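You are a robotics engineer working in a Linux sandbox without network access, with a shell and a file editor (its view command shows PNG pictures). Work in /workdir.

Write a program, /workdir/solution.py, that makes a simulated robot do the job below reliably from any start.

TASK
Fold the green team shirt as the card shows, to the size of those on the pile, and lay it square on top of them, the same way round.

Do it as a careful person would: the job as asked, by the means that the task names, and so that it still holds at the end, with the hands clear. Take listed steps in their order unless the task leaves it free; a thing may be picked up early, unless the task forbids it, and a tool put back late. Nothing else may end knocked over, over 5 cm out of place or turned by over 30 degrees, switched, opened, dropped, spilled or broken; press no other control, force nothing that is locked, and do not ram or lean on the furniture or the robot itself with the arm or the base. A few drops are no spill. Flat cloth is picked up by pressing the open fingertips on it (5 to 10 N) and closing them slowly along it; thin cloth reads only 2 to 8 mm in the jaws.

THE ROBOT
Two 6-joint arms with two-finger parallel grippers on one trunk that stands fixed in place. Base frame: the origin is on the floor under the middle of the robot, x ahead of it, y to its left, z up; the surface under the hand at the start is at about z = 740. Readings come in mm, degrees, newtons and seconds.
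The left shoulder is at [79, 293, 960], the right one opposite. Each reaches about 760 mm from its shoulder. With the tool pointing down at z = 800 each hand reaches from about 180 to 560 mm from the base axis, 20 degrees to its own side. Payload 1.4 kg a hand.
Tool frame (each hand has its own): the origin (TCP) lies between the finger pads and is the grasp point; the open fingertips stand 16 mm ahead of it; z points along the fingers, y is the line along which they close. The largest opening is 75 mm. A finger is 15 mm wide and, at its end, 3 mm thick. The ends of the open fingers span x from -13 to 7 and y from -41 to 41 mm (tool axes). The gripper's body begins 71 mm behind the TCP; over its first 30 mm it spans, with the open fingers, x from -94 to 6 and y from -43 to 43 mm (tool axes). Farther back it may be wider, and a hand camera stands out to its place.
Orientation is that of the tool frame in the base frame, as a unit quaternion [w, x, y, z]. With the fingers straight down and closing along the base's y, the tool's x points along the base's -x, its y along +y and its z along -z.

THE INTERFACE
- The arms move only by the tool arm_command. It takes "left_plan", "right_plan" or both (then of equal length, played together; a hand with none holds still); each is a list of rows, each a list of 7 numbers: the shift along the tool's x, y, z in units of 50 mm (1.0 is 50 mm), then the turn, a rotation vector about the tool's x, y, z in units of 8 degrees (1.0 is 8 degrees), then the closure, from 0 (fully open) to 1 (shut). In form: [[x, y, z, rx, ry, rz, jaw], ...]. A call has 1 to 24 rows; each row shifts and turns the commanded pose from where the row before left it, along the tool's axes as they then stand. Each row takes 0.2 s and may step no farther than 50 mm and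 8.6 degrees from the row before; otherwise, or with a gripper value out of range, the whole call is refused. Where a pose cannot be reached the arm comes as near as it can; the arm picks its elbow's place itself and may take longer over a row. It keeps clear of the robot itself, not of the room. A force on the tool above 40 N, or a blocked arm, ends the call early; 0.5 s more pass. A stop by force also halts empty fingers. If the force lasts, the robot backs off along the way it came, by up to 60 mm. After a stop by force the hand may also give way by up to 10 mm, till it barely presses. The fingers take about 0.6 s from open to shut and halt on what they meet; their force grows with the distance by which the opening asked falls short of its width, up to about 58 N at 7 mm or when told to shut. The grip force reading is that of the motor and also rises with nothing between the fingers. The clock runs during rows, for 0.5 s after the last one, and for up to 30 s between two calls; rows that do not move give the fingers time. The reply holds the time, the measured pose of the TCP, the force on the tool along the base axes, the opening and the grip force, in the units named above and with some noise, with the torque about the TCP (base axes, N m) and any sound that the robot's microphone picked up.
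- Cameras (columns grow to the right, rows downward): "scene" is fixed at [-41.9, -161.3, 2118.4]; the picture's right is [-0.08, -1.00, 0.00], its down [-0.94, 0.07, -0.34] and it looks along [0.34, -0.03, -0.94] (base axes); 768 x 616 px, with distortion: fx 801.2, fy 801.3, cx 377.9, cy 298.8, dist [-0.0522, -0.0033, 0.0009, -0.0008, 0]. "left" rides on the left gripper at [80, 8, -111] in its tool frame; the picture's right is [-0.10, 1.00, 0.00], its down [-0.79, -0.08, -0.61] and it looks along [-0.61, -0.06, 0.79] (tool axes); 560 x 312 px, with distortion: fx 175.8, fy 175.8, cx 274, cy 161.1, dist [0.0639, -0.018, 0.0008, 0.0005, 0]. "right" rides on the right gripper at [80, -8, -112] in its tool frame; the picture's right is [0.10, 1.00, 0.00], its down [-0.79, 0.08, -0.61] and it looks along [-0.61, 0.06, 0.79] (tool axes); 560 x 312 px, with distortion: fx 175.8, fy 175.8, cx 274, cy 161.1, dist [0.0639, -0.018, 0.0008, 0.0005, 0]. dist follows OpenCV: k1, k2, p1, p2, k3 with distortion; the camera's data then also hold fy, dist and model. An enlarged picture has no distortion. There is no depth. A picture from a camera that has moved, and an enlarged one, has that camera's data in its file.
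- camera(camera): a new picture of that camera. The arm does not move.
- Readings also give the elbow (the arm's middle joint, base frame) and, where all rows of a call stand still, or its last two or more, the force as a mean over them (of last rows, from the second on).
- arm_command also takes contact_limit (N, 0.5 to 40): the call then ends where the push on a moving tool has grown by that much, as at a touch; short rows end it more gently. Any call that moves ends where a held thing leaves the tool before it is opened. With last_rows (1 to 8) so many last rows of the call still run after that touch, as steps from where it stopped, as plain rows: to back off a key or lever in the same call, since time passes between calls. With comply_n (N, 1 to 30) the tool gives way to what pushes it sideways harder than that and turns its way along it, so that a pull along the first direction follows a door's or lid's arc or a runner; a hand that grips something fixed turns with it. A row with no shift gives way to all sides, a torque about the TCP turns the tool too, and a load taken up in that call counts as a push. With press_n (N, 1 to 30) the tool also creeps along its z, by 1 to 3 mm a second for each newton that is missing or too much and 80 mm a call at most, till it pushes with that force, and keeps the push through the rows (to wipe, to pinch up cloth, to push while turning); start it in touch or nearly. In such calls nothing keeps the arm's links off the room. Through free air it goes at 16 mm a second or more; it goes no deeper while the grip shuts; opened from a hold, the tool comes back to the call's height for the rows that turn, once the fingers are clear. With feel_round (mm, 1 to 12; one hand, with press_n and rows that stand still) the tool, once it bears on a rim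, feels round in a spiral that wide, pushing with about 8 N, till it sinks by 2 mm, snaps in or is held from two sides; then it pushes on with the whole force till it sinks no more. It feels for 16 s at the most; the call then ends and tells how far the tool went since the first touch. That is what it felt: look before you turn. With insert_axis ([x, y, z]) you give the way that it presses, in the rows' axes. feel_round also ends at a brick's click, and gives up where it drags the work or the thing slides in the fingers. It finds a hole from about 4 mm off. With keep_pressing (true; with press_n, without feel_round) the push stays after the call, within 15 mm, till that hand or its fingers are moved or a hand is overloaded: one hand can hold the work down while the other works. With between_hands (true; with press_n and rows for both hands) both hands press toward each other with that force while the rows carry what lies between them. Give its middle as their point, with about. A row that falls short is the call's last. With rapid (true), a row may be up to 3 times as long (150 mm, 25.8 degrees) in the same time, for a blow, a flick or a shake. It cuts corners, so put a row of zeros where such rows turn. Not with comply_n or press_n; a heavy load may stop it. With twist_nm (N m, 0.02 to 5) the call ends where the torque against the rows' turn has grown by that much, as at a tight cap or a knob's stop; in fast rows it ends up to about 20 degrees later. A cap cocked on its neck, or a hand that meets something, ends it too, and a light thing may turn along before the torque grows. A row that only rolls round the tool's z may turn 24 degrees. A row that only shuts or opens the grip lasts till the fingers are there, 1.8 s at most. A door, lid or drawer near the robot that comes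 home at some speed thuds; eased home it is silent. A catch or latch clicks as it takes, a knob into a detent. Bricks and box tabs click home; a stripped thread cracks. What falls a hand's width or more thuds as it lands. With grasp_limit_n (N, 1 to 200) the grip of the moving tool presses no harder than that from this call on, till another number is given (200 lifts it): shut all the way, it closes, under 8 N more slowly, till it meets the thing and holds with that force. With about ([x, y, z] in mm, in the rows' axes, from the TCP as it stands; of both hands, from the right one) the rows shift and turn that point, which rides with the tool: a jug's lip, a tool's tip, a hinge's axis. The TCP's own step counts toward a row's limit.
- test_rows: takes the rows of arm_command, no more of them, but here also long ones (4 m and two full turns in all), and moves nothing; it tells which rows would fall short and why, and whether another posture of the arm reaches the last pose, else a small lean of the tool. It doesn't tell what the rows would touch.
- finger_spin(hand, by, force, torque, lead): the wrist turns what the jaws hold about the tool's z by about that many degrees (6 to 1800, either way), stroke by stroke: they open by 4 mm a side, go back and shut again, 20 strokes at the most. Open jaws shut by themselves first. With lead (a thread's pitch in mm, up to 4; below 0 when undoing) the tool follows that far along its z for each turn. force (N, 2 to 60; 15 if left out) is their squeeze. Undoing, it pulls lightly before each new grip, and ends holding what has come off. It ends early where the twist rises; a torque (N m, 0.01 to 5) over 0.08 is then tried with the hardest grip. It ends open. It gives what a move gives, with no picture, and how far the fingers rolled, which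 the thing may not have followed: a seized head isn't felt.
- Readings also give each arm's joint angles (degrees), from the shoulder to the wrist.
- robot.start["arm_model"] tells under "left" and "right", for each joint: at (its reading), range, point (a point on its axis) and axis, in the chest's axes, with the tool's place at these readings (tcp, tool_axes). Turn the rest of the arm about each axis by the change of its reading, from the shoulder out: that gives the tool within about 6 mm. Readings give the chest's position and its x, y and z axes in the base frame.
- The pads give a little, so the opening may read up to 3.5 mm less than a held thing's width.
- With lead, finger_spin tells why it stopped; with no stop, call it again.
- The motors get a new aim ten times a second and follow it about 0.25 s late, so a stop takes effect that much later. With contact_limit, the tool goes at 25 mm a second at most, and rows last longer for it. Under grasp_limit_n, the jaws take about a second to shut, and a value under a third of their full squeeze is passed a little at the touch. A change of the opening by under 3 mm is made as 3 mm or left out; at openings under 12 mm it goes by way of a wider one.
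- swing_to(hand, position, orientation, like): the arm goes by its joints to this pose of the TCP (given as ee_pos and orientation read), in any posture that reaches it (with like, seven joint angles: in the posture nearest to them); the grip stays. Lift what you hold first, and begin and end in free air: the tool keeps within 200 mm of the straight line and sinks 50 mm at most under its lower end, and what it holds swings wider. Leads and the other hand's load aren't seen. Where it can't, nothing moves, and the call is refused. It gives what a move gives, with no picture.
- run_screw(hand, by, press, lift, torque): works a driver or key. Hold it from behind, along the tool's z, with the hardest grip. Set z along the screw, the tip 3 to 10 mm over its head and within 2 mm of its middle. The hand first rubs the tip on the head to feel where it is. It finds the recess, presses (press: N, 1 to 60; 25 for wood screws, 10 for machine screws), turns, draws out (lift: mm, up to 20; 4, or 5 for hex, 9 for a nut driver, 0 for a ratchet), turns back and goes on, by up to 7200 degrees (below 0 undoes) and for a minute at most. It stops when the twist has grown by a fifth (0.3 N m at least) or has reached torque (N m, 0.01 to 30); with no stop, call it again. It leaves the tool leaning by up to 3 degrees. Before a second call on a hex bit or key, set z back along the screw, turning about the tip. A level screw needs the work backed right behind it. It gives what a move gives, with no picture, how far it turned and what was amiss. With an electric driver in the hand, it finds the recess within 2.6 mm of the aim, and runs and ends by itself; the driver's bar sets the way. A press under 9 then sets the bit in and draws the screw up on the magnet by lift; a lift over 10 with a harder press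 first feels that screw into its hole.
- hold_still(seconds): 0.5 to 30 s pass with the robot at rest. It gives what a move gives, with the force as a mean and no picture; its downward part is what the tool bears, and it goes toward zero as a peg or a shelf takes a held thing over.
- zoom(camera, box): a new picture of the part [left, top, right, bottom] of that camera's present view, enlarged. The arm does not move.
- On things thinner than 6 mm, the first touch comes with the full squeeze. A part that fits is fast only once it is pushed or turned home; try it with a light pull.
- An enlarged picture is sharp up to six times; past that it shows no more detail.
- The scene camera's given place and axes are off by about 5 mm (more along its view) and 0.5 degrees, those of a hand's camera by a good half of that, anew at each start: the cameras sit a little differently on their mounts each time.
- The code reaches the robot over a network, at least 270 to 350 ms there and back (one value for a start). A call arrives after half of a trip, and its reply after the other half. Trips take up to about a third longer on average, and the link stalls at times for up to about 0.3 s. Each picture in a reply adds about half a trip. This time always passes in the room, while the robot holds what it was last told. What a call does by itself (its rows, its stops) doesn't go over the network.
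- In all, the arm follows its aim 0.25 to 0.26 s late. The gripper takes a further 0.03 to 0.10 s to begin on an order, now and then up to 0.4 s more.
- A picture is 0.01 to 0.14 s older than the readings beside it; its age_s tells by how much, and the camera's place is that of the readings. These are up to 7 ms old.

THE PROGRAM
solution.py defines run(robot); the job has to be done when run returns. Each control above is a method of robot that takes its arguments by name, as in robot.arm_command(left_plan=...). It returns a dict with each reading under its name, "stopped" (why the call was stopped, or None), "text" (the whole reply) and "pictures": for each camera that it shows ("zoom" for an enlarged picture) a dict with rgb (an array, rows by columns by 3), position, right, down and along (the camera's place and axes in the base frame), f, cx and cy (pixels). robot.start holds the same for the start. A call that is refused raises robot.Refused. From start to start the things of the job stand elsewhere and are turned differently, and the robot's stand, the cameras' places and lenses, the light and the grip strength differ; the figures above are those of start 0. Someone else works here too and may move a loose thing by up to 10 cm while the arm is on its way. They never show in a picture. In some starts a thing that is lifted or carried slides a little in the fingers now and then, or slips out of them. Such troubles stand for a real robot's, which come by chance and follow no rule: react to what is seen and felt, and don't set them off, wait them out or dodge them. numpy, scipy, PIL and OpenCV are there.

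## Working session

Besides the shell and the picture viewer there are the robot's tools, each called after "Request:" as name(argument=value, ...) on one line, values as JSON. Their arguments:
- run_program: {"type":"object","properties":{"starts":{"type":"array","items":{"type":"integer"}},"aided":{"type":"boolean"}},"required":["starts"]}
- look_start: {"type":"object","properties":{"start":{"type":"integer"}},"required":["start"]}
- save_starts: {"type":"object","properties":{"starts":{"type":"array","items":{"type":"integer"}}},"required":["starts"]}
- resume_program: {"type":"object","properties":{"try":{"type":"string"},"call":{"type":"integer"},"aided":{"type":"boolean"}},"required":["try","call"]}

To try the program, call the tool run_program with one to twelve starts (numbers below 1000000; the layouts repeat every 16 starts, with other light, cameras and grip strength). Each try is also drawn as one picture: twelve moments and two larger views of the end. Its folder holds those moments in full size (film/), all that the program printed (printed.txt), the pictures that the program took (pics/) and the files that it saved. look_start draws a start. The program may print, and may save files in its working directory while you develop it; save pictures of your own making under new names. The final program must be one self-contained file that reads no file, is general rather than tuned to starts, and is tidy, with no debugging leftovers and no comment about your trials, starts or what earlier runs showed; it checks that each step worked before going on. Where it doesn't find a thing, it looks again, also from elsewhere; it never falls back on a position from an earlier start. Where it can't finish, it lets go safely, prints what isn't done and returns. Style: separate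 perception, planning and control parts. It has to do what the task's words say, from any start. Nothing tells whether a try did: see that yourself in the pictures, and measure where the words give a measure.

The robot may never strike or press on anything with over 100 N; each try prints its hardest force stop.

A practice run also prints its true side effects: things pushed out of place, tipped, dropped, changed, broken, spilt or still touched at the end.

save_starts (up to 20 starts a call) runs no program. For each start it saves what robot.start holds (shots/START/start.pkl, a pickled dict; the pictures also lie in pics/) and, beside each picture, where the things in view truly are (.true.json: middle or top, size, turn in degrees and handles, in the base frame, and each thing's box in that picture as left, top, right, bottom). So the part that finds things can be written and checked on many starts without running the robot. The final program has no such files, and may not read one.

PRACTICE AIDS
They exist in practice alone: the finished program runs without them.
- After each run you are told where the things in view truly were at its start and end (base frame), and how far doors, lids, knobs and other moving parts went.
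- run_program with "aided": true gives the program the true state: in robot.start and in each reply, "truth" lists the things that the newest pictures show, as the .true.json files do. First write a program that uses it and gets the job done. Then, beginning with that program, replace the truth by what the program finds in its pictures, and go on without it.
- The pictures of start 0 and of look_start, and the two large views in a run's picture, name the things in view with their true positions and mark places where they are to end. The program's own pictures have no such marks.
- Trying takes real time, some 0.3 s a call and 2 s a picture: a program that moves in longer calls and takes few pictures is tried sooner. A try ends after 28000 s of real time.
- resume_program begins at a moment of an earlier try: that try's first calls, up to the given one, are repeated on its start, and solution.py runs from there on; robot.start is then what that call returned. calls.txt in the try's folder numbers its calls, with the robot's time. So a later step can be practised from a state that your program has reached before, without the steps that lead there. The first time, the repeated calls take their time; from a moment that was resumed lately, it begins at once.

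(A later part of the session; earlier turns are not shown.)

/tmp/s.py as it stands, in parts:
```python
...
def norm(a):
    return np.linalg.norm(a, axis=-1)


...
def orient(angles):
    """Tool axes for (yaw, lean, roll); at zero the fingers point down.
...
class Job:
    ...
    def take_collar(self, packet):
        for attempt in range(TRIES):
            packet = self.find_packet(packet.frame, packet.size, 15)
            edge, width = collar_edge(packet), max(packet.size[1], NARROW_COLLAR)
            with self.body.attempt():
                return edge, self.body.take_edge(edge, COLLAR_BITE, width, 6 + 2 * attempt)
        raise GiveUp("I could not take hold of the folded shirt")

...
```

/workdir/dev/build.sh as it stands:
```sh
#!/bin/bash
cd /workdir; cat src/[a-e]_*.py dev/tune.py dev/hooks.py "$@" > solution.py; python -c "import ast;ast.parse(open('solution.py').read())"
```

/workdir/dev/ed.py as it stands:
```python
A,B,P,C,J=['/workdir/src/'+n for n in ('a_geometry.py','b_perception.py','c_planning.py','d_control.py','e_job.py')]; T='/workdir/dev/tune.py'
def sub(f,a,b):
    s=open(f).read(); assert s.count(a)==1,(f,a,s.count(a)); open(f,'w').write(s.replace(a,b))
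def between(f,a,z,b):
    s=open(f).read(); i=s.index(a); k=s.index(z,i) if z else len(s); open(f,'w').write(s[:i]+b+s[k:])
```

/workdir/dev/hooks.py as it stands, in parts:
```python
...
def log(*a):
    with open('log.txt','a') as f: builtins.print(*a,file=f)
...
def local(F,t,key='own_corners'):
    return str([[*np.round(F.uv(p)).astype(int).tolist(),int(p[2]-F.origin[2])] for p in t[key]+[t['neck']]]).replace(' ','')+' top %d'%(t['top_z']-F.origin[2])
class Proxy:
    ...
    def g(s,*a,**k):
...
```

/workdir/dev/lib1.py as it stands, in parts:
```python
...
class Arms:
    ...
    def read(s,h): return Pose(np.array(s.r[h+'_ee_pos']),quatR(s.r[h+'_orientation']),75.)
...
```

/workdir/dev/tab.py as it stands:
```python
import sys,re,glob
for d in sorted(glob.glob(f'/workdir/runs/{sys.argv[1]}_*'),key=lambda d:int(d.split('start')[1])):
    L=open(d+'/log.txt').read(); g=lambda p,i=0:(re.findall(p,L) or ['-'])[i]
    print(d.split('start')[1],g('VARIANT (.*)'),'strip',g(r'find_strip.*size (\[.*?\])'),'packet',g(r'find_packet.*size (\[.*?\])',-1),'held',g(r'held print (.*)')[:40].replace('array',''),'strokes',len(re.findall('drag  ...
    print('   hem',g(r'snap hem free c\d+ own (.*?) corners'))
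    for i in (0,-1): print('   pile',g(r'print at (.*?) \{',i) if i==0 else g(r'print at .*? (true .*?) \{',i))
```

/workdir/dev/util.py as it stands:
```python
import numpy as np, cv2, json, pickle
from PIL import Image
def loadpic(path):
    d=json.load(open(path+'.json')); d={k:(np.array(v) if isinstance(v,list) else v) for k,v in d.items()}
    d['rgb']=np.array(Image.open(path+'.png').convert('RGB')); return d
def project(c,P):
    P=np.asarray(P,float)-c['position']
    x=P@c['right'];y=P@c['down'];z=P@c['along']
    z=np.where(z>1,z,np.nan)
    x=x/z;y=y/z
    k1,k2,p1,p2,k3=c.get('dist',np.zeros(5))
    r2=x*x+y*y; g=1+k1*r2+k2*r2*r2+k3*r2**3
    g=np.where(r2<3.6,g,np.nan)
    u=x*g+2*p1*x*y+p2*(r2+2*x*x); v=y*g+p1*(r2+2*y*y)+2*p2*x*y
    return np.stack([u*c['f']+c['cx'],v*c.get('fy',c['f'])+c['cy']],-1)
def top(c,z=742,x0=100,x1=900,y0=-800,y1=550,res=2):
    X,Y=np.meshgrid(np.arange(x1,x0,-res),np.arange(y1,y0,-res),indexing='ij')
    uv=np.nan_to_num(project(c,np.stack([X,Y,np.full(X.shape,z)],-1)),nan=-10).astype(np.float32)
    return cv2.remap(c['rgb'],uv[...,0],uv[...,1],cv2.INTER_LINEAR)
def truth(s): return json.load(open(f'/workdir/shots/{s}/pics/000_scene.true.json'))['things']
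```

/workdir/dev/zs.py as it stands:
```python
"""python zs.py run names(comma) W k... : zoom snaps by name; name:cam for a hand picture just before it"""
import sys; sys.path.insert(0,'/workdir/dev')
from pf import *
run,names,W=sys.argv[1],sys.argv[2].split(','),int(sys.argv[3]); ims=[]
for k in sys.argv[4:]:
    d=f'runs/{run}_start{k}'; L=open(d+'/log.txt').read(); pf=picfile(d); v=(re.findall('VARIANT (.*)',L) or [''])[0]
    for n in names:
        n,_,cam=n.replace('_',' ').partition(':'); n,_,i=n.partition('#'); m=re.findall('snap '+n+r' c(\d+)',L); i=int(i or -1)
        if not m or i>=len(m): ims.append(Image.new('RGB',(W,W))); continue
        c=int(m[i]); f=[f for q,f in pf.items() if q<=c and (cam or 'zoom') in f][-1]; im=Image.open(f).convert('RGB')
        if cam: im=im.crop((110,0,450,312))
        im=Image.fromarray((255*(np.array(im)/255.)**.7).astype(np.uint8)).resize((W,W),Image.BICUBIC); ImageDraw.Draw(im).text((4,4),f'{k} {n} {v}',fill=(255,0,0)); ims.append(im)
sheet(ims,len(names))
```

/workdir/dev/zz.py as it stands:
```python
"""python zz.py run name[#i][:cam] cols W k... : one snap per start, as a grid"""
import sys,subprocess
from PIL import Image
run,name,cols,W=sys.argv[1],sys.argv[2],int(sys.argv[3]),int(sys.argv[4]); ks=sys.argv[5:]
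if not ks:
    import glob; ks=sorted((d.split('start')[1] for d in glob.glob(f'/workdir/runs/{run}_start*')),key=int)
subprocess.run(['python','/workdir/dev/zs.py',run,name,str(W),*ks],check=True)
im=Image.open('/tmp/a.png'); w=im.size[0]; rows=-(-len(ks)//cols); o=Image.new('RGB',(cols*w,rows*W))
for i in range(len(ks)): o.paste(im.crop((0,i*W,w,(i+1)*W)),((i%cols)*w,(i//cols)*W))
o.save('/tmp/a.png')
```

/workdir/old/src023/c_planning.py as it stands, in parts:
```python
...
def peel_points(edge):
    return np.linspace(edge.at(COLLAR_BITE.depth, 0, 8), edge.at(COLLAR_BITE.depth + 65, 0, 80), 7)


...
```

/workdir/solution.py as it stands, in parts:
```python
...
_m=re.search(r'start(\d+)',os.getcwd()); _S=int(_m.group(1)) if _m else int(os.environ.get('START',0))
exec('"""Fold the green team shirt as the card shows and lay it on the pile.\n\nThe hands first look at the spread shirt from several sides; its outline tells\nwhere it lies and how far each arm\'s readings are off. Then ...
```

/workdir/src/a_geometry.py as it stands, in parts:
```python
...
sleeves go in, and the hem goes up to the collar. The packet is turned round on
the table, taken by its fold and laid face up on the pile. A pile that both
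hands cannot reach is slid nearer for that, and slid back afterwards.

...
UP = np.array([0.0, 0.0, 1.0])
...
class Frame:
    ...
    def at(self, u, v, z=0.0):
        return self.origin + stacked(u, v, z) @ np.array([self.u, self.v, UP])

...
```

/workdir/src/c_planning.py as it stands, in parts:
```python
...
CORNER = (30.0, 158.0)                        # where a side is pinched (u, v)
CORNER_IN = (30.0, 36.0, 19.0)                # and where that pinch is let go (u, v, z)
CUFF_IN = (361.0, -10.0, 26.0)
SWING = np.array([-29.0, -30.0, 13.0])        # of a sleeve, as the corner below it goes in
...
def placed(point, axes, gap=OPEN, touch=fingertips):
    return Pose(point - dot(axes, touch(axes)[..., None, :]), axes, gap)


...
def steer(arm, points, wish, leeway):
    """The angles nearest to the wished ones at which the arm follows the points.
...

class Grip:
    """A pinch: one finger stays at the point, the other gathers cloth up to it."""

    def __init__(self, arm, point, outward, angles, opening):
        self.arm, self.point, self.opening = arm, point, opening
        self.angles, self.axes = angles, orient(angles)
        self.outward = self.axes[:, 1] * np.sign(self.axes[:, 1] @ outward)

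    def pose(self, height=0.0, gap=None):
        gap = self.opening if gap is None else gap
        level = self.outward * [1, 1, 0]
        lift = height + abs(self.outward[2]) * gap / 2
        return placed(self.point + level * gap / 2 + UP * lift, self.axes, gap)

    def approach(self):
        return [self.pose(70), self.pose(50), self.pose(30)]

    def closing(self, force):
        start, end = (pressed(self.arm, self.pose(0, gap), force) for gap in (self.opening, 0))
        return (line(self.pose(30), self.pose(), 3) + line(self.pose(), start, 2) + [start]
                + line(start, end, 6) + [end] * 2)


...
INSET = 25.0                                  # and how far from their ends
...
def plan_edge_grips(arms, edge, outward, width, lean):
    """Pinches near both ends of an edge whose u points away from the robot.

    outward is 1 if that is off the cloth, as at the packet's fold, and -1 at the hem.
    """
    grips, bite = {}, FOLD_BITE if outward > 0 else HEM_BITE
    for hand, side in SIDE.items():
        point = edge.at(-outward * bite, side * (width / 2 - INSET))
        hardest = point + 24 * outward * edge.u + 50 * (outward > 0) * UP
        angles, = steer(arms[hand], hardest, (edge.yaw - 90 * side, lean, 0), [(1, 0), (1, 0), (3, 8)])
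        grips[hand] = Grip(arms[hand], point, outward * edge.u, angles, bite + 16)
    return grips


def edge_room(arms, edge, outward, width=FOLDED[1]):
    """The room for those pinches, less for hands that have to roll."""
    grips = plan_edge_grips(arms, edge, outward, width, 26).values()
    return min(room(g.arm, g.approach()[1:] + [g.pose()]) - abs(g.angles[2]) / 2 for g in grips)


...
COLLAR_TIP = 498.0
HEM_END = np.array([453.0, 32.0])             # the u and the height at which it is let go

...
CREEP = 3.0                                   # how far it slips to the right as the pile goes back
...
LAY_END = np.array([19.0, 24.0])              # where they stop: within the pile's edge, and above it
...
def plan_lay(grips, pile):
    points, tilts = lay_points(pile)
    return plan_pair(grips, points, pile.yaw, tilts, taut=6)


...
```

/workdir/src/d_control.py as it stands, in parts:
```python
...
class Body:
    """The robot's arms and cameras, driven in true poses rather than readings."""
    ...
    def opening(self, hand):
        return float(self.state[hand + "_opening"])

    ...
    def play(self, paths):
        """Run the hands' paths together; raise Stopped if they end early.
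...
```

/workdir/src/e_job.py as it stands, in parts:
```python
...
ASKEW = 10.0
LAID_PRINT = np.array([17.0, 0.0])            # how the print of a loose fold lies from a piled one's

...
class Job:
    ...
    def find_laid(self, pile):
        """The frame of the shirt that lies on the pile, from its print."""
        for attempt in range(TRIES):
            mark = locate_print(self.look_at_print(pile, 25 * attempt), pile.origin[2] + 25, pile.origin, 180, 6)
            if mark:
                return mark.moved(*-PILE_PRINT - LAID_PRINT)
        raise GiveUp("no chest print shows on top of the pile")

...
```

View /tmp/a.png

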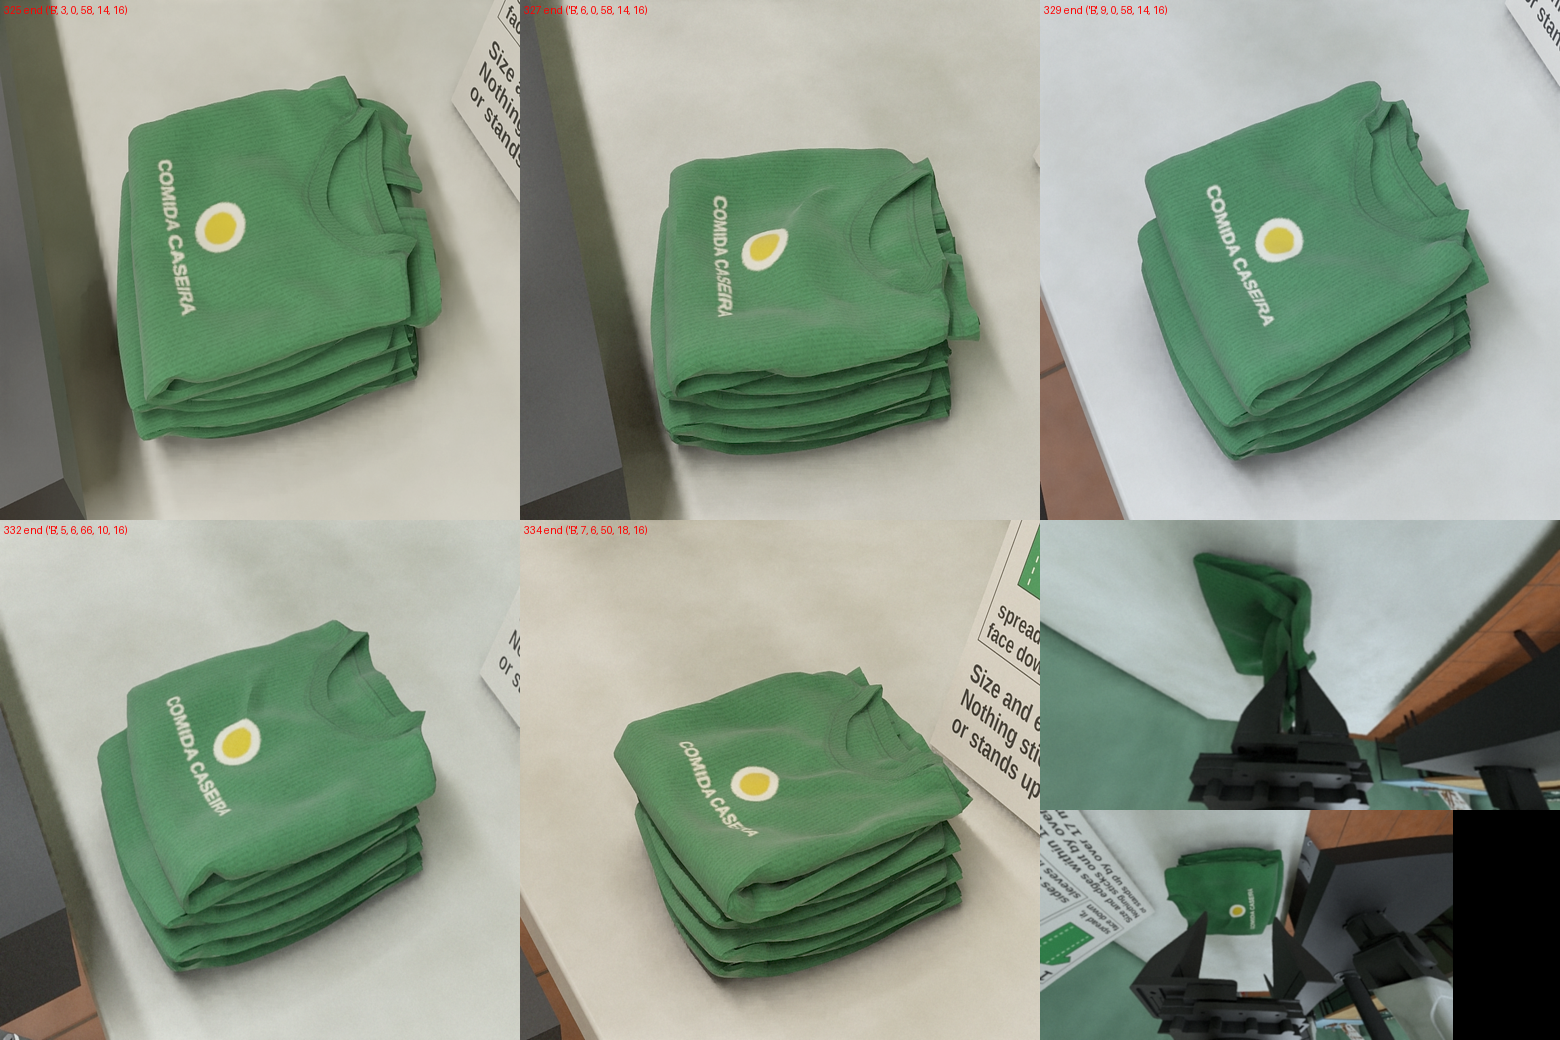

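```bash
cd /workdir && rm -rf old/src024A && cp -r src old/src024A && cp old/src023/*.py src/ && cat > /tmp/ed1.py <<'E'
exec(open('/workdir/dev/ed.py').read())
sub(A,'''the table, taken by its fold and laid face up on the pile. A pile that both
hands cannot reach is slid nearer for that, and slid back afterwards.''','''the table, taken by its collar end and laid face up on the pile. A pile that
both hands cannot reach is slid nearer for that, and slid back afterwards.''')
between(P,'class Grip:','    def approach','''class Grip:
    """A pinch: one finger stays at the point, the other gathers cloth up to it.

    That one starts the given way from the point, by as much as the opening.
    """

    def __init__(self, arm, point, way, angles, opening):
        self.arm, self.point, self.opening = arm, point, opening
        self.angles, self.axes = angles, orient(angles)
        self.way = self.axes[:, 1] * np.sign(self.axes[:, 1] @ way)

    def pose(self, height=0.0, gap=None):
        gap = self.opening if gap is None else gap
        level = self.way * [1, 1, 0]
        lift = height + abs(self.way[2]) * gap / 2
        return placed(self.point + level * gap / 2 + UP * lift, self.axes, gap)

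''')
between(P,'# How an edge is pinched','INSET =','''# How an edge is pinched: how far in the finger that stays and the one that gathers
# come down, and the tilt that swings both away from the robot. At the packet the
# outer finger stands fast on the table, so that no layer slips out beneath it.
Bite = namedtuple("Bite", "stay gather tilt")
HEM_BITE, COLLAR_BITE = Bite(32.0, -16.0, 0.0), Bite(6.0, 72.0, 5.0)
''')
between(P,'        point = edge.at(bite.depth','    return grips','''        point, across = edge.at(bite.stay, side * (width / 2 - INSET)), (bite.gather - bite.stay) * edge.u
        wish = (edge.yaw - 90 * side, lean, bite.tilt * side)
        angles, = steer(arms[hand], point + across / 2, wish, [(1, 0), (1, 0), (3, 8)])
        grips[hand] = Grip(arms[hand], point, across, angles, norm(across))
''')
s=open(P).read().replace('HEM_BITE.depth','HEM_BITE.stay'); open(P,'w').write(s)
sub(P,'g.approach()[1:] + [g.pose()]) - abs','g.approach()[1:] + [g.pose(), g.pose(0, 0)]) - abs')
sub(P,'LAY_END = np.array([116.0, 20.0])             # where its shoulders are let go, and how high','LAY_END = np.array([60.0, 14.0])              # where on the pile they let go, and how high\nBRUSH_END = 122.0                             # how far they then brush the collar end out')
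sub(P,'LAY_END[0] - COLLAR_BITE.depth, LAY_END[1]','*LAY_END')
sub(P,'LAY_END[0] + 11], CREEP','BRUSH_END], CREEP')
sub(P,'np.linspace(edge.at(COLLAR_BITE.depth, 0, 8), edge.at(COLLAR_BITE.depth + 65, 0, 80), 7)','np.linspace(edge.at(COLLAR_BITE.stay, 0, 8), edge.at(90, 0, 85), 7)')
sub(P,'points = np.r_[peel_points(edge)[:0:-1], edge.at([COLLAR_BITE.depth, 0], 0, 24)]','points = edge.at([90, 75, 60, 45, -10], 0, [85, 62, 40, 24, 24])')
sub(J,'COLLAR_BITE.tilt + 6 * attempt','COLLAR_BITE.tilt + 3 * attempt')
sub(J,'LAID_PRINT = np.array([17.0, 0.0]) ','LAID_PRINT = np.array([8.0, 0.0])  ')
sub(P,'HEM_END = np.array([453.0, 32.0])','HEM_END = np.array([433.0, 32.0])')
sub(P,'CORNER_IN = (30.0, 36.0, 19.0)','CORNER_IN = (30.0, 42.0, 19.0)')
sub(P,'CUFF_IN = (361.0, -10.0, 26.0)','CUFF_IN = (361.0, -6.0, 26.0)')
E
python /tmp/ed1.py
cat > dev/x5.py <<'E'
# cv, cuff v, hem end, gather, end u, end z, brush end
PLAN={0:(42,-6,433,72,60,14,122),1:(42,-6,423,72,60,14,122),2:(46,-2,433,66,66,14,122),3:(42,-2,423,78,54,14,122),4:(46,-6,433,72,60,18,122),5:(42,-6,433,72,60,11,105),6:(38,-2,423,66,66,14,122),7:(46,2,443,72,60,11,122),
8:(42,-6,433,72,60,14,105),9:(42,-2,413,78,54,18,122),10:(46,-2,423,72,60,11,105),11:(42,-6,433,66,66,14,135),12:(42,-2,433,72,60,14,122),13:(42,-2,433,72,60,14,122),14:(42,-2,433,72,60,14,122),15:(42,-2,423,72,60,14,135)}
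_v=PLAN[START%16]; CORNER_IN=(30.,_v[0],19.); CUFF_IN=(361.,_v[1],26.); HEM_END=np.array([_v[2],32.]); COLLAR_BITE=Bite(6.,_v[3],5.); LAY_END=np.array(_v[4:6],float); BRUSH_END=_v[6]; log('VARIANT',_v)
E
cat > dev/x6.py <<'E'
_te=Body.take_edge
def take_edge(s,edge,bite,*a):
    r=_te(s,edge,bite,*a)
    if bite.tilt: D.edge=edge
    return r
Body.take_edge=take_edge
_look=Job.look
def look(s,*n):
    r=_look(s,*n)
    if len(n)==2: log('  peeled c%d'%D.n,D.truth and local(D.edge,D.truth))
    return r
Job.look=look
E
cat > dev/x7.py <<'E'
def lay_on_pile(s,packet):
    edge,grips=s.take_collar(packet); paths=plan_lay(grips,edge,s.pile)
    s.body.play({h:p[:-8] for h,p in paths.items()}); s.body.look('left','right'); log('  heldlay c%d'%D.n,D.truth and D.pile and local(D.pile,D.truth,'corners')+local(D.pile,D.truth))
    s.body.play({h:p[-8:] for h,p in paths.items()})
    s.laid=s.find_laid(s.pile)
Job.lay_on_pile=lay_on_pile
E
dev/build.sh dev/x5.py dev/x6.py dev/x7.py && python dev/sim.py 0 1 2 3 4 5 6 7 8 9 10 11 12 14 15 2>&1 | sort | uniq -c; grep -E '!!|room=-|Error' /tmp/dry/log.txt | cut -c1-160 | head -20
```

```text
     15 The shirt lies folded on the pile.
```

Request:
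run_program(starts=[336,337,338,339,340,341,342,343,344,345,346,347], aided=true)

```text
start 336: the program ran to its end; ended at 256 s after 143 calls; force stops 0; side effects: none; picture: runs/025_start336/film.png
truly, at the start (base frame, mm): green team shirt middle [499.0, 65.0, 742.0], its own corners (two of the hem, then the upper outer ends) [[241.0, -119.0, 742.0], [238.0, 246.0, 743.0], [624.0, 340.0, 743.0], [628.0, -208.0, 743.0]], the middle of its top edge [723.0, 67.0, 742.0], 100% lying open; folded team shirt middle [334.0, -324.0, 792.0], turned -103.0 degrees; folded team shirt middle [335.0, -340.0, 771.0], turned -102.0 degrees; folded team shirt middle [342.0, -333.0, 750.0], turned -104.0 degrees
truly, at the end (base frame, mm): green team shirt middle [366.0, -317.0, 811.0], its own corners (two of the hem, then the upper outer ends) [[489.0, -320.0, 806.0], [468.0, -390.0, 803.0], [390.0, -300.0, 811.0], [361.0, -351.0, 807.0]], the middle of its top edge [425.0, -338.0, 825.0], 27% lying open; folded team shirt middle [334.0, -322.0, 792.0], turned -101.0 degrees; folded team shirt middle [335.0, -338.0, 771.0], turned -100.0 degrees; folded team shirt middle [342.0, -333.0, 750.0], turned -103.0 degrees
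The shirt lies folded on the pile.

start 337: the program ran to its end; ended at 257 s after 144 calls; force stops 0; side effects: none; picture: runs/025_start337/film.png
truly, at the start (base frame, mm): green team shirt middle [518.0, 131.0, 742.0], its own corners (two of the hem, then the upper outer ends) [[255.0, -47.0, 742.0], [262.0, 318.0, 743.0], [650.0, 403.0, 743.0], [640.0, -146.0, 743.0]], the middle of its top edge [742.0, 127.0, 742.0], 100% lying open; folded team shirt middle [454.0, -311.0, 792.0], turned -87.0 degrees; folded team shirt middle [461.0, -314.0, 771.0], turned -86.0 degrees; folded team shirt middle [465.0, -310.0, 750.0], turned -88.0 degrees
truly, at the end (base frame, mm): green team shirt middle [448.0, -305.0, 813.0], its own corners (two of the hem, then the upper outer ends) [[552.0, -270.0, 813.0], [559.0, -327.0, 812.0], [457.0, -280.0, 814.0], [467.0, -325.0, 812.0]], the middle of its top edge [553.0, -303.0, 813.0], 27% lying open; folded team shirt middle [449.0, -299.0, 792.0], turned -86.0 degrees; folded team shirt middle [456.0, -301.0, 771.0], turned -85.0 degrees; folded team shirt middle [461.0, -297.0, 750.0], turned -87.0 degrees
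The shirt lies folded on the pile.

start 338: the program ran to its end; ended at 289 s after 153 calls; force stops 0; side effects: none; picture: runs/025_start338/film.png
truly, at the start (base frame, mm): green team shirt middle [453.0, -38.0, 742.0], its own corners (two of the hem, then the upper outer ends) [[177.0, -195.0, 742.0], [212.0, 169.0, 743.0], [606.0, 223.0, 743.0], [553.0, -323.0, 743.0]], the middle of its top edge [676.0, -59.0, 742.0], 100% lying open; folded team shirt middle [411.0, -517.0, 792.0], turned -69.0 degrees; folded team shirt middle [417.0, -522.0, 771.0], turned -68.0 degrees; folded team shirt middle [420.0, -512.0, 750.0], turned -70.0 degrees
truly, at the end (base frame, mm): green team shirt middle [408.0, -507.0, 813.0], its own corners (two of the hem, then the upper outer ends) [[510.0, -441.0, 821.0], [523.0, -504.0, 814.0], [437.0, -509.0, 810.0], [439.0, -535.0, 812.0]], the middle of its top edge [516.0, -473.0, 820.0], 27% lying open
The shirt lies folded on the pile.

start 339: the program ran to its end; ended at 260 s after 146 calls; force stops 0; side effects: none; picture: runs/025_start339/film.png
truly, at the start (base frame, mm): green team shirt middle [498.0, 71.0, 742.0], its own corners (two of the hem, then the upper outer ends) [[249.0, -126.0, 742.0], [228.0, 238.0, 743.0], [609.0, 352.0, 743.0], [641.0, -196.0, 743.0]], the middle of its top edge [722.0, 84.0, 742.0], 100% lying open; folded team shirt middle [461.0, -420.0, 792.0], turned -102.0 degrees; folded team shirt middle [462.0, -435.0, 771.0], turned -101.0 degrees; folded team shirt middle [469.0, -429.0, 750.0], turned -104.0 degrees
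truly, at the end (base frame, mm): green team shirt middle [475.0, -404.0, 812.0], its own corners (two of the hem, then the upper outer ends) [[592.0, -419.0, 794.0], [567.0, -452.0, 811.0], [466.0, -399.0, 818.0], [477.0, -441.0, 812.0]], the middle of its top edge [584.0, -436.0, 805.0], 27% lying open; folded team shirt middle [455.0, -406.0, 792.0], turned -102.0 degrees; folded team shirt middle [456.0, -422.0, 771.0], turned -101.0 degrees; folded team shirt middle [462.0, -415.0, 750.0], turned -104.0 degrees
The shirt lies folded on the pile.

start 340: the program ran to its end; ended at 265 s after 153 calls; force stops 0; side effects: none; picture: runs/025_start340/film.png
truly, at the start (base frame, mm): green team shirt middle [478.0, 63.0, 742.0], its own corners (two of the hem, then the upper outer ends) [[261.0, -169.0, 742.0], [186.0, 188.0, 743.0], [545.0, 358.0, 743.0], [659.0, -180.0, 743.0]], the middle of its top edge [697.0, 109.0, 742.0], 100% lying open; folded team shirt middle [355.0, -439.0, 792.0], turned -119.0 degrees; folded team shirt middle [354.0, -442.0, 771.0], turned -118.0 degrees; folded team shirt middle [362.0, -440.0, 750.0], turned -121.0 degrees
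truly, at the end (base frame, mm): green team shirt middle [356.0, -422.0, 813.0], its own corners (two of the hem, then the upper outer ends) [[461.0, -457.0, 815.0], [438.0, -500.0, 815.0], [378.0, -394.0, 815.0], [362.0, -457.0, 811.0]], the middle of its top edge [445.0, -481.0, 819.0], 28% lying open; folded team shirt middle [356.0, -425.0, 792.0], turned -116.0 degrees; folded team shirt middle [355.0, -430.0, 771.0], turned -115.0 degrees; folded team shirt middle [363.0, -425.0, 750.0], turned -118.0 degrees
The shirt lies folded on the pile.

start 341: the program ran to its end; ended at 279 s after 147 calls; force stops 0; side effects: none; picture: runs/025_start341/film.png
truly, at the start (base frame, mm): green team shirt middle [455.0, 145.0, 742.0], its own corners (two of the hem, then the upper outer ends) [[210.0, -57.0, 742.0], [182.0, 307.0, 743.0], [560.0, 428.0, 743.0], [603.0, -119.0, 743.0]], the middle of its top edge [678.0, 162.0, 742.0], 100% lying open; folded team shirt middle [323.0, -308.0, 792.0], turned -100.0 degrees; folded team shirt middle [324.0, -322.0, 771.0], turned -99.0 degrees; folded team shirt middle [331.0, -318.0, 750.0], turned -102.0 degrees
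truly, at the end (base frame, mm): green team shirt middle [349.0, -305.0, 812.0], its own corners (two of the hem, then the upper outer ends) [[463.0, -296.0, 812.0], [463.0, -354.0, 797.0], [368.0, -268.0, 826.0], [368.0, -336.0, 812.0]], the middle of its top edge [453.0, -326.0, 809.0], 25% lying open; folded team shirt middle [329.0, -304.0, 792.0], turned -99.0 degrees; folded team shirt middle [330.0, -318.0, 771.0], turned -98.0 degrees; folded team shirt middle [336.0, -315.0, 750.0], turned -101.0 degrees
The shirt lies folded on the pile.

start 342: the program ran to its end; ended at 285 s after 161 calls; force stops 0; side effects: none; picture: runs/025_start342/film.png
truly, at the start (base frame, mm): green team shirt middle [483.0, 32.0, 742.0], its own corners (two of the hem, then the upper outer ends) [[206.0, -124.0, 742.0], [243.0, 239.0, 743.0], [637.0, 293.0, 743.0], [582.0, -254.0, 742.0]], the middle of its top edge [706.0, 10.0, 742.0], 100% lying open; folded team shirt middle [406.0, -473.0, 792.0], turned -91.0 degrees; folded team shirt middle [409.0, -480.0, 771.0], turned -90.0 degrees; folded team shirt middle [414.0, -476.0, 750.0], turned -93.0 degrees
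truly, at the end (base frame, mm): green team shirt middle [412.0, -461.0, 812.0], its own corners (two of the hem, then the upper outer ends) [[516.0, -430.0, 813.0], [522.0, -472.0, 813.0], [445.0, -430.0, 814.0], [433.0, -480.0, 810.0]], the middle of its top edge [520.0, -465.0, 817.0], 28% lying open; folded team shirt middle [409.0, -459.0, 792.0], turned -90.0 degrees
The shirt lies folded on the pile.

start 343: the program ran to its end; ended at 289 s after 154 calls; force stops 0; side effects: none; picture: runs/025_start343/film.png
truly, at the start (base frame, mm): green team shirt middle [459.0, 166.0, 742.0], its own corners (two of the hem, then the upper outer ends) [[170.0, 34.0, 742.0], [237.0, 392.0, 743.0], [634.0, 412.0, 743.0], [533.0, -128.0, 743.0]], the middle of its top edge [679.0, 124.0, 742.0], 100% lying open; folded team shirt middle [320.0, -271.0, 792.0], turned -101.0 degrees; folded team shirt middle [321.0, -286.0, 771.0], turned -100.0 degrees; folded team shirt middle [327.0, -280.0, 750.0], turned -103.0 degrees
truly, at the end (base frame, mm): green team shirt middle [367.0, -273.0, 812.0], its own corners (two of the hem, then the upper outer ends) [[479.0, -270.0, 810.0], [486.0, -333.0, 798.0], [386.0, -251.0, 811.0], [364.0, -308.0, 811.0]], the middle of its top edge [475.0, -287.0, 811.0], 28% lying open; folded team shirt middle [357.0, -269.0, 792.0], turned -100.0 degrees; folded team shirt middle [358.0, -283.0, 771.0], turned -99.0 degrees; folded team shirt middle [364.0, -279.0, 750.0], turned -102.0 degrees
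The shirt lies folded on the pile.

start 344: the program ran to its end; ended at 258 s after 144 calls; force stops 0; side effects: none; picture: runs/025_start344/film.png
truly, at the start (base frame, mm): green team shirt middle [540.0, 71.0, 742.0], its own corners (two of the hem, then the upper outer ends) [[291.0, -126.0, 742.0], [270.0, 238.0, 743.0], [651.0, 352.0, 743.0], [682.0, -196.0, 743.0]], the middle of its top edge [764.0, 83.0, 742.0], 100% lying open; folded team shirt middle [434.0, -356.0, 792.0], turned -112.0 degrees; folded team shirt middle [433.0, -365.0, 771.0], turned -111.0 degrees; folded team shirt middle [441.0, -359.0, 750.0], turned -113.0 degrees
truly, at the end (base frame, mm): green team shirt middle [431.0, -342.0, 814.0], its own corners (two of the hem, then the upper outer ends) [[530.0, -364.0, 813.0], [520.0, -412.0, 822.0], [460.0, -318.0, 814.0], [431.0, -368.0, 807.0]], the middle of its top edge [494.0, -375.0, 815.0], 27% lying open; folded team shirt middle [431.0, -344.0, 792.0], turned -110.0 degrees; folded team shirt middle [430.0, -353.0, 771.0], turned -109.0 degrees; folded team shirt middle [438.0, -348.0, 750.0], turned -111.0 degrees
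The shirt lies folded on the pile.

start 345: the program ran to its end; ended at 263 s after 144 calls; force stops 0; side effects: none; picture: runs/025_start345/film.png
truly, at the start (base frame, mm): green team shirt middle [540.0, 155.0, 742.0], its own corners (two of the hem, then the upper outer ends) [[249.0, 27.0, 742.0], [321.0, 385.0, 743.0], [718.0, 399.0, 743.0], [610.0, -139.0, 743.0]], the middle of its top edge [759.0, 111.0, 742.0], 100% lying open; folded team shirt middle [418.0, -345.0, 792.0], turned -89.0 degrees; folded team shirt middle [424.0, -350.0, 771.0], turned -88.0 degrees; folded team shirt middle [426.0, -346.0, 750.0], turned -91.0 degrees
truly, at the end (base frame, mm): green team shirt middle [410.0, -335.0, 814.0], its own corners (two of the hem, then the upper outer ends) [[518.0, -286.0, 817.0], [524.0, -382.0, 811.0], [424.0, -318.0, 815.0], [422.0, -361.0, 810.0]], the middle of its top edge [525.0, -339.0, 807.0], 28% lying open; folded team shirt middle [413.0, -335.0, 792.0], turned -88.0 degrees; folded team shirt middle [420.0, -339.0, 771.0], turned -87.0 degrees; folded team shirt middle [422.0, -335.0, 750.0], turned -90.0 degrees
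The shirt lies folded on the pile.

start 346: the program ran to its end; ended at 266 s after 149 calls; force stops 0; side effects: none; picture: runs/025_start346/film.png
truly, at the start (base frame, mm): green team shirt middle [519.0, 63.0, 742.0], its own corners (two of the hem, then the upper outer ends) [[314.0, -179.0, 742.0], [221.0, 173.0, 743.0], [571.0, 361.0, 743.0], [712.0, -170.0, 743.0]], the middle of its top edge [735.0, 121.0, 742.0], 100% lying open; folded team shirt middle [361.0, -353.0, 792.0], turned -88.0 degrees; folded team shirt middle [368.0, -358.0, 771.0], turned -87.0 degrees; folded team shirt middle [370.0, -354.0, 750.0], turned -90.0 degrees
truly, at the end (base frame, mm): green team shirt middle [363.0, -347.0, 812.0], its own corners (two of the hem, then the upper outer ends) [[475.0, -300.0, 815.0], [470.0, -365.0, 818.0], [383.0, -324.0, 812.0], [376.0, -366.0, 807.0]], the middle of its top edge [469.0, -339.0, 819.0], 29% lying open; folded team shirt middle [365.0, -350.0, 792.0], turned -87.0 degrees; folded team shirt middle [371.0, -353.0, 771.0], turned -86.0 degrees; folded team shirt middle [376.0, -349.0, 750.0], turned -88.0 degrees
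The shirt lies folded on the pile.

start 347: the program ran to its end; ended at 285 s after 154 calls; force stops 0; side effects: none; picture: runs/025_start347/film.png
truly, at the start (base frame, mm): green team shirt middle [460.0, -67.0, 742.0], its own corners (two of the hem, then the upper outer ends) [[199.0, -248.0, 742.0], [201.0, 117.0, 743.0], [588.0, 207.0, 743.0], [585.0, -342.0, 743.0]], the middle of its top edge [684.0, -68.0, 742.0], 100% lying open; folded team shirt middle [393.0, -559.0, 792.0], turned -62.0 degrees; folded team shirt middle [399.0, -564.0, 771.0], turned -61.0 degrees; folded team shirt middle [401.0, -556.0, 750.0], turned -64.0 degrees
truly, at the end (base frame, mm): green team shirt middle [388.0, -560.0, 815.0], its own corners (two of the hem, then the upper outer ends) [[485.0, -500.0, 823.0], [496.0, -556.0, 829.0], [391.0, -540.0, 818.0], [396.0, -563.0, 807.0]], the middle of its top edge [480.0, -531.0, 823.0], 26% lying open
The shirt lies folded on the pile.
```

```bash
cd /workdir; python dev/zz.py 025 end 4 390 && python dev/tab.py 025 | cut -c1-200 | grep -v "pile true"; grep -H -E "heldlay|STOP" runs/025*/log.txt | cut -c6-230
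```

```text
336 (42, -6, 433, 72, 60, 14, 122) strip [196.3 217.5 207. ] packet [236.5 218.7] held - strokes 2
   hem [[113,-38,7],[123,44,6],[28,-18,13],[30,34,16],[132,4,2]] top 43
   pile [25.4  9.8] -7.9 true [[-85,-86,12],[136,-89,-10],[151,83,-26],[-52,137,6],[91,3,22]] top 48 [[152,33,5],[143,-41,3],[48,35,9],[30,-22,6],[91,3,22]] top 48
337 (42, -6, 423, 72, 60, 14, 122) strip [189.5 223.8 206.8] packet [245.4 215.8] held - strokes 2
   hem [[99,-23,6],[98,53,6],[23,-12,21],[30,26,10],[127,10,2]] top 52
   pile [ 8.  -6.5] 3.9 true [[-102,103,11],[-104,-121,12],[114,-95,6],[109,87,7],[102,-10,12]] top 45 [[104,23,12],[106,-34,11],[9,19,13],[16,-25,11],[102,-10,12]] top 45
338 (46, -2, 433, 66, 66, 14, 122) strip [186.3 217.7 181.7] packet [239.3 208.9] held - strokes 2
   hem [[118,-29,4],[116,35,6],[47,14,16],[37,31,18],[135,0,2]] top 47
   pile [-3.3 -0.1] -6.0 true [[-98,117,7],[-118,-93,17],[105,-92,5],[125,83,3],[108,-5,20]] top 39 [[115,27,19],[102,-36,14],[22,-9,9],[13,-33,10],[108,-5,20]] top 39
339 (42, -2, 423, 78, 54, 14, 122) strip [178.2 209.4 217.7] packet [237.5 217.5] held - strokes 2
   hem [[104,-21,5],[94,29,4],[-8,5,10],[18,43,15],[121,6,2]] top 38
   pile [22.5  1.3] -7.1 true [[-93,-82,20],[112,-103,11],[137,104,13],[-74,121,5],[133,-1,4]] top 39 [[138,16,-6],[119,-20,10],[9,11,17],[29,-29,10],[133,-1,4]] top 39
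340 (46, -6, 433, 72, 60, 18, 122) strip [180.3 219.8 209. ] packet [240.8 216.3] held - strokes 2
   hem [[106,-14,5],[118,36,6],[30,-35,7],[30,31,15],[133,6,2]] top 46
   pile [-2.1 -2.8] -1.7 true [[-107,-98,11],[126,-65,2],[102,110,13],[-91,118,18],[105,-9,19]] top 52 [[109,20,13],[106,-29,19],[6,39,13],[20,-24,9],[105,-9,19]] top 52
341 (42, -6, 433, 72, 60, 11, 105) strip [185.7 206.6 192.6] packet [236.1 207.6] held - strokes 2
   hem [[108,-29,5],[112,35,4],[25,-41,7],[42,29,9],[123,2,2]] top 39
   pile [10.4  0.5] 3.9 true [[-75,-105,14],[140,-77,-12],[138,90,-7],[-90,100,11],[86,-1,27]] top 64 [[132,30,9],[140,-28,-4],[35,46,26],[44,-24,10],[86,-1,27]] top 64
342 (38, -2, 423, 66, 66, 14, 122) strip [180.6 215.6 230.3] packet [244.5 226.9] held - strokes 2
   hem [[96,-29,6],[104,23,5],[38,-25,12],[28,18,15],[131,-2,2]] top 41
   pile [ 7.5 -6.4] 3.6 true [[-99,100,7],[-94,-117,4],[117,-105,12],[105,113,6],[111,-5,15]] top 37 [[108,31,11],[114,-12,11],[35,29,12],[25,-20,9],[111,-5,15]] top 37
343 (46, 2, 443, 72, 60, 11, 122) strip [193.6 209.1 206.7] packet [234.  210.7] held - strokes 2
   hem [[110,-26,5],[130,48,7],[38,-19,19],[28,37,16],[130,0,2]] top 50
   pile [36.3 -7.5] 2.9 true [[-88,-111,7],[132,-94,-5],[139,87,2],[-93,105,15],[120,4,8]] top 38 [[121,22,8],[138,-38,-4],[30,24,10],[14,-36,10],[120,4,8]] top 38
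344 (42, -6, 433, 72, 60, 14, 105) strip [180.2 220.4 215.6] packet [240.8 223.3] held - strokes 2
   hem [[91,-22,6],[107,36,7],[22,-32,14],[24,15,19],[127,1,2]] top 50
   pile [ 4.8 -3. ] -0.9 true [[-105,-108,15],[103,-101,29],[102,101,24],[-91,116,17],[67,-5,22]] top 53 [[98,14,13],[102,-33,26],[16,36,12],[7,-21,5],[67,-5,22]] top 53
345 (42, -2, 413, 78, 54, 18, 122) strip [189.8 221.6 203.6] packet [243.9 216.9] held - strokes 2
   hem [[95,-45,6],[103,63,16],[24,-9,10],[15,28,19],[122,8,2]] top 56
   pile [ 3.1 -1.7] -1.4 true [[-99,-108,28],[102,-107,5],[120,94,9],[-100,114,11],[84,-5,34]] top 48 [[106,47,18],[107,-51,17],[12,19,14],[6,-24,8],[84,-5,34]] top 48
346 (46, -2, 423, 72, 60, 11, 105) strip [195.5 219.5 199.1] packet [239.  227.9] held - strokes 2
   hem [[90,-43,40],[114,23,9],[35,-30,12],[31,12,20],[135,-3,2]] top 50
   pile [-0.7 -1.2] 0.6 true [[-103,118,7],[-107,-111,14],[103,-105,13],[122,104,-1],[106,6,18]] top 47 [[113,44,12],[104,-21,17],[21,26,10],[11,-17,5],[106,6,18]] top 47
347 (42, -6, 433, 66, 66, 14, 135) strip [178.6 213.2 197.4] packet [239.1 221.6] held - strokes 2
   hem [[126,-8,5],[116,47,7],[24,-11,9],[26,15,23],[135,8,2]] top 47
   pile [4.5 5.8] -4.0 true [[-71,105,9],[-112,-97,13],[102,-104,4],[134,72,13],[95,-18,25]] top 41 [[114,6,23],[94,-51,33],[11,19,17],[6,-6,5],[95,-18,25]] top 41
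025_start336/log.txt:  heldlay c126 [[-89,-109,10],[56,-106,13],[66,107,13],[-93,117,9],[31,0,19]] top 65[[43,44,21],[32,-49,29],[15,30,9],[13,-28,5],[31,0,19]] top 65
025_start337/log.txt:  heldlay c126 [[-108,102,4],[-115,-118,1],[62,-94,5],[59,94,8],[30,-3,23]] top 50[[39,33,33],[40,-42,41],[3,20,13],[11,-25,9],[30,-3,23]] top 50
025_start338/log.txt:  heldlay c134 [[-97,117,7],[-118,-93,17],[60,-98,20],[57,107,8],[37,-8,19]] top 60[[41,31,22],[43,-42,32],[21,-9,8],[13,-33,10],[37,-8,19]] top 60
025_start339/log.txt:  heldlay c127 [[-96,-97,11],[53,-103,16],[59,110,16],[-97,107,6],[28,5,23]] top 60[[29,32,24],[41,-18,27],[-7,6,16],[16,-29,8],[28,5,23]] top 60
025_start340/log.txt:  heldlay c134 [[-105,-99,12],[52,-104,29],[62,106,19],[-90,118,18],[30,-3,23]] top 62[[38,21,37],[32,-27,34],[5,39,14],[20,-24,8],[30,-3,23]] top 62
025_start341/log.txt:  heldlay c131 [[-91,-101,7],[68,-91,6],[58,104,13],[-97,102,5],[31,1,22]] top 58[[43,31,27],[39,-30,27],[20,46,24],[31,-22,7],[31,1,22]] top 58
025_start342/log.txt:  heldlay c142 [[-103,-112,5],[55,-108,25],[64,116,20],[-103,107,22],[34,7,24]] top 56[[52,34,31],[37,-21,33],[27,31,11],[18,-18,9],[34,7,24]] top 56
025_start343/log.txt:  heldlay c138 [[-95,-110,21],[70,-94,16],[63,95,8],[-97,104,11],[31,-3,20]] top 59[[35,26,22],[45,-60,24],[23,23,9],[10,-36,9],[31,-3,20]] top 59
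025_start344/log.txt:  heldlay c126 [[-108,-107,15],[52,-106,9],[61,105,22],[-91,116,16],[28,-4,22]] top 60[[38,19,38],[29,-43,34],[13,36,13],[5,-21,5],[28,-4,22]] top 60
025_start345/log.txt:  heldlay c126 [[-104,112,6],[-103,-111,22],[54,-102,10],[57,105,17],[26,-7,22]] top 64[[32,49,36],[38,-62,39],[4,19,14],[1,-22,7],[26,-7,22]] top 64
025_start346/log.txt:  heldlay c132 [[-114,111,11],[-105,-118,11],[58,-107,8],[105,67,15],[31,0,28]] top 57[[36,42,50],[34,-28,32],[11,24,10],[6,-17,5],[31,0,28]] top 57
025_start347/log.txt:  heldlay c134 [[-70,105,9],[-111,-96,15],[67,-101,12],[67,105,18],[40,-4,23]] top 61[[33,15,27],[44,-53,28],[11,19,17],[6,-6,5],[40,-4,23]] top 61
```

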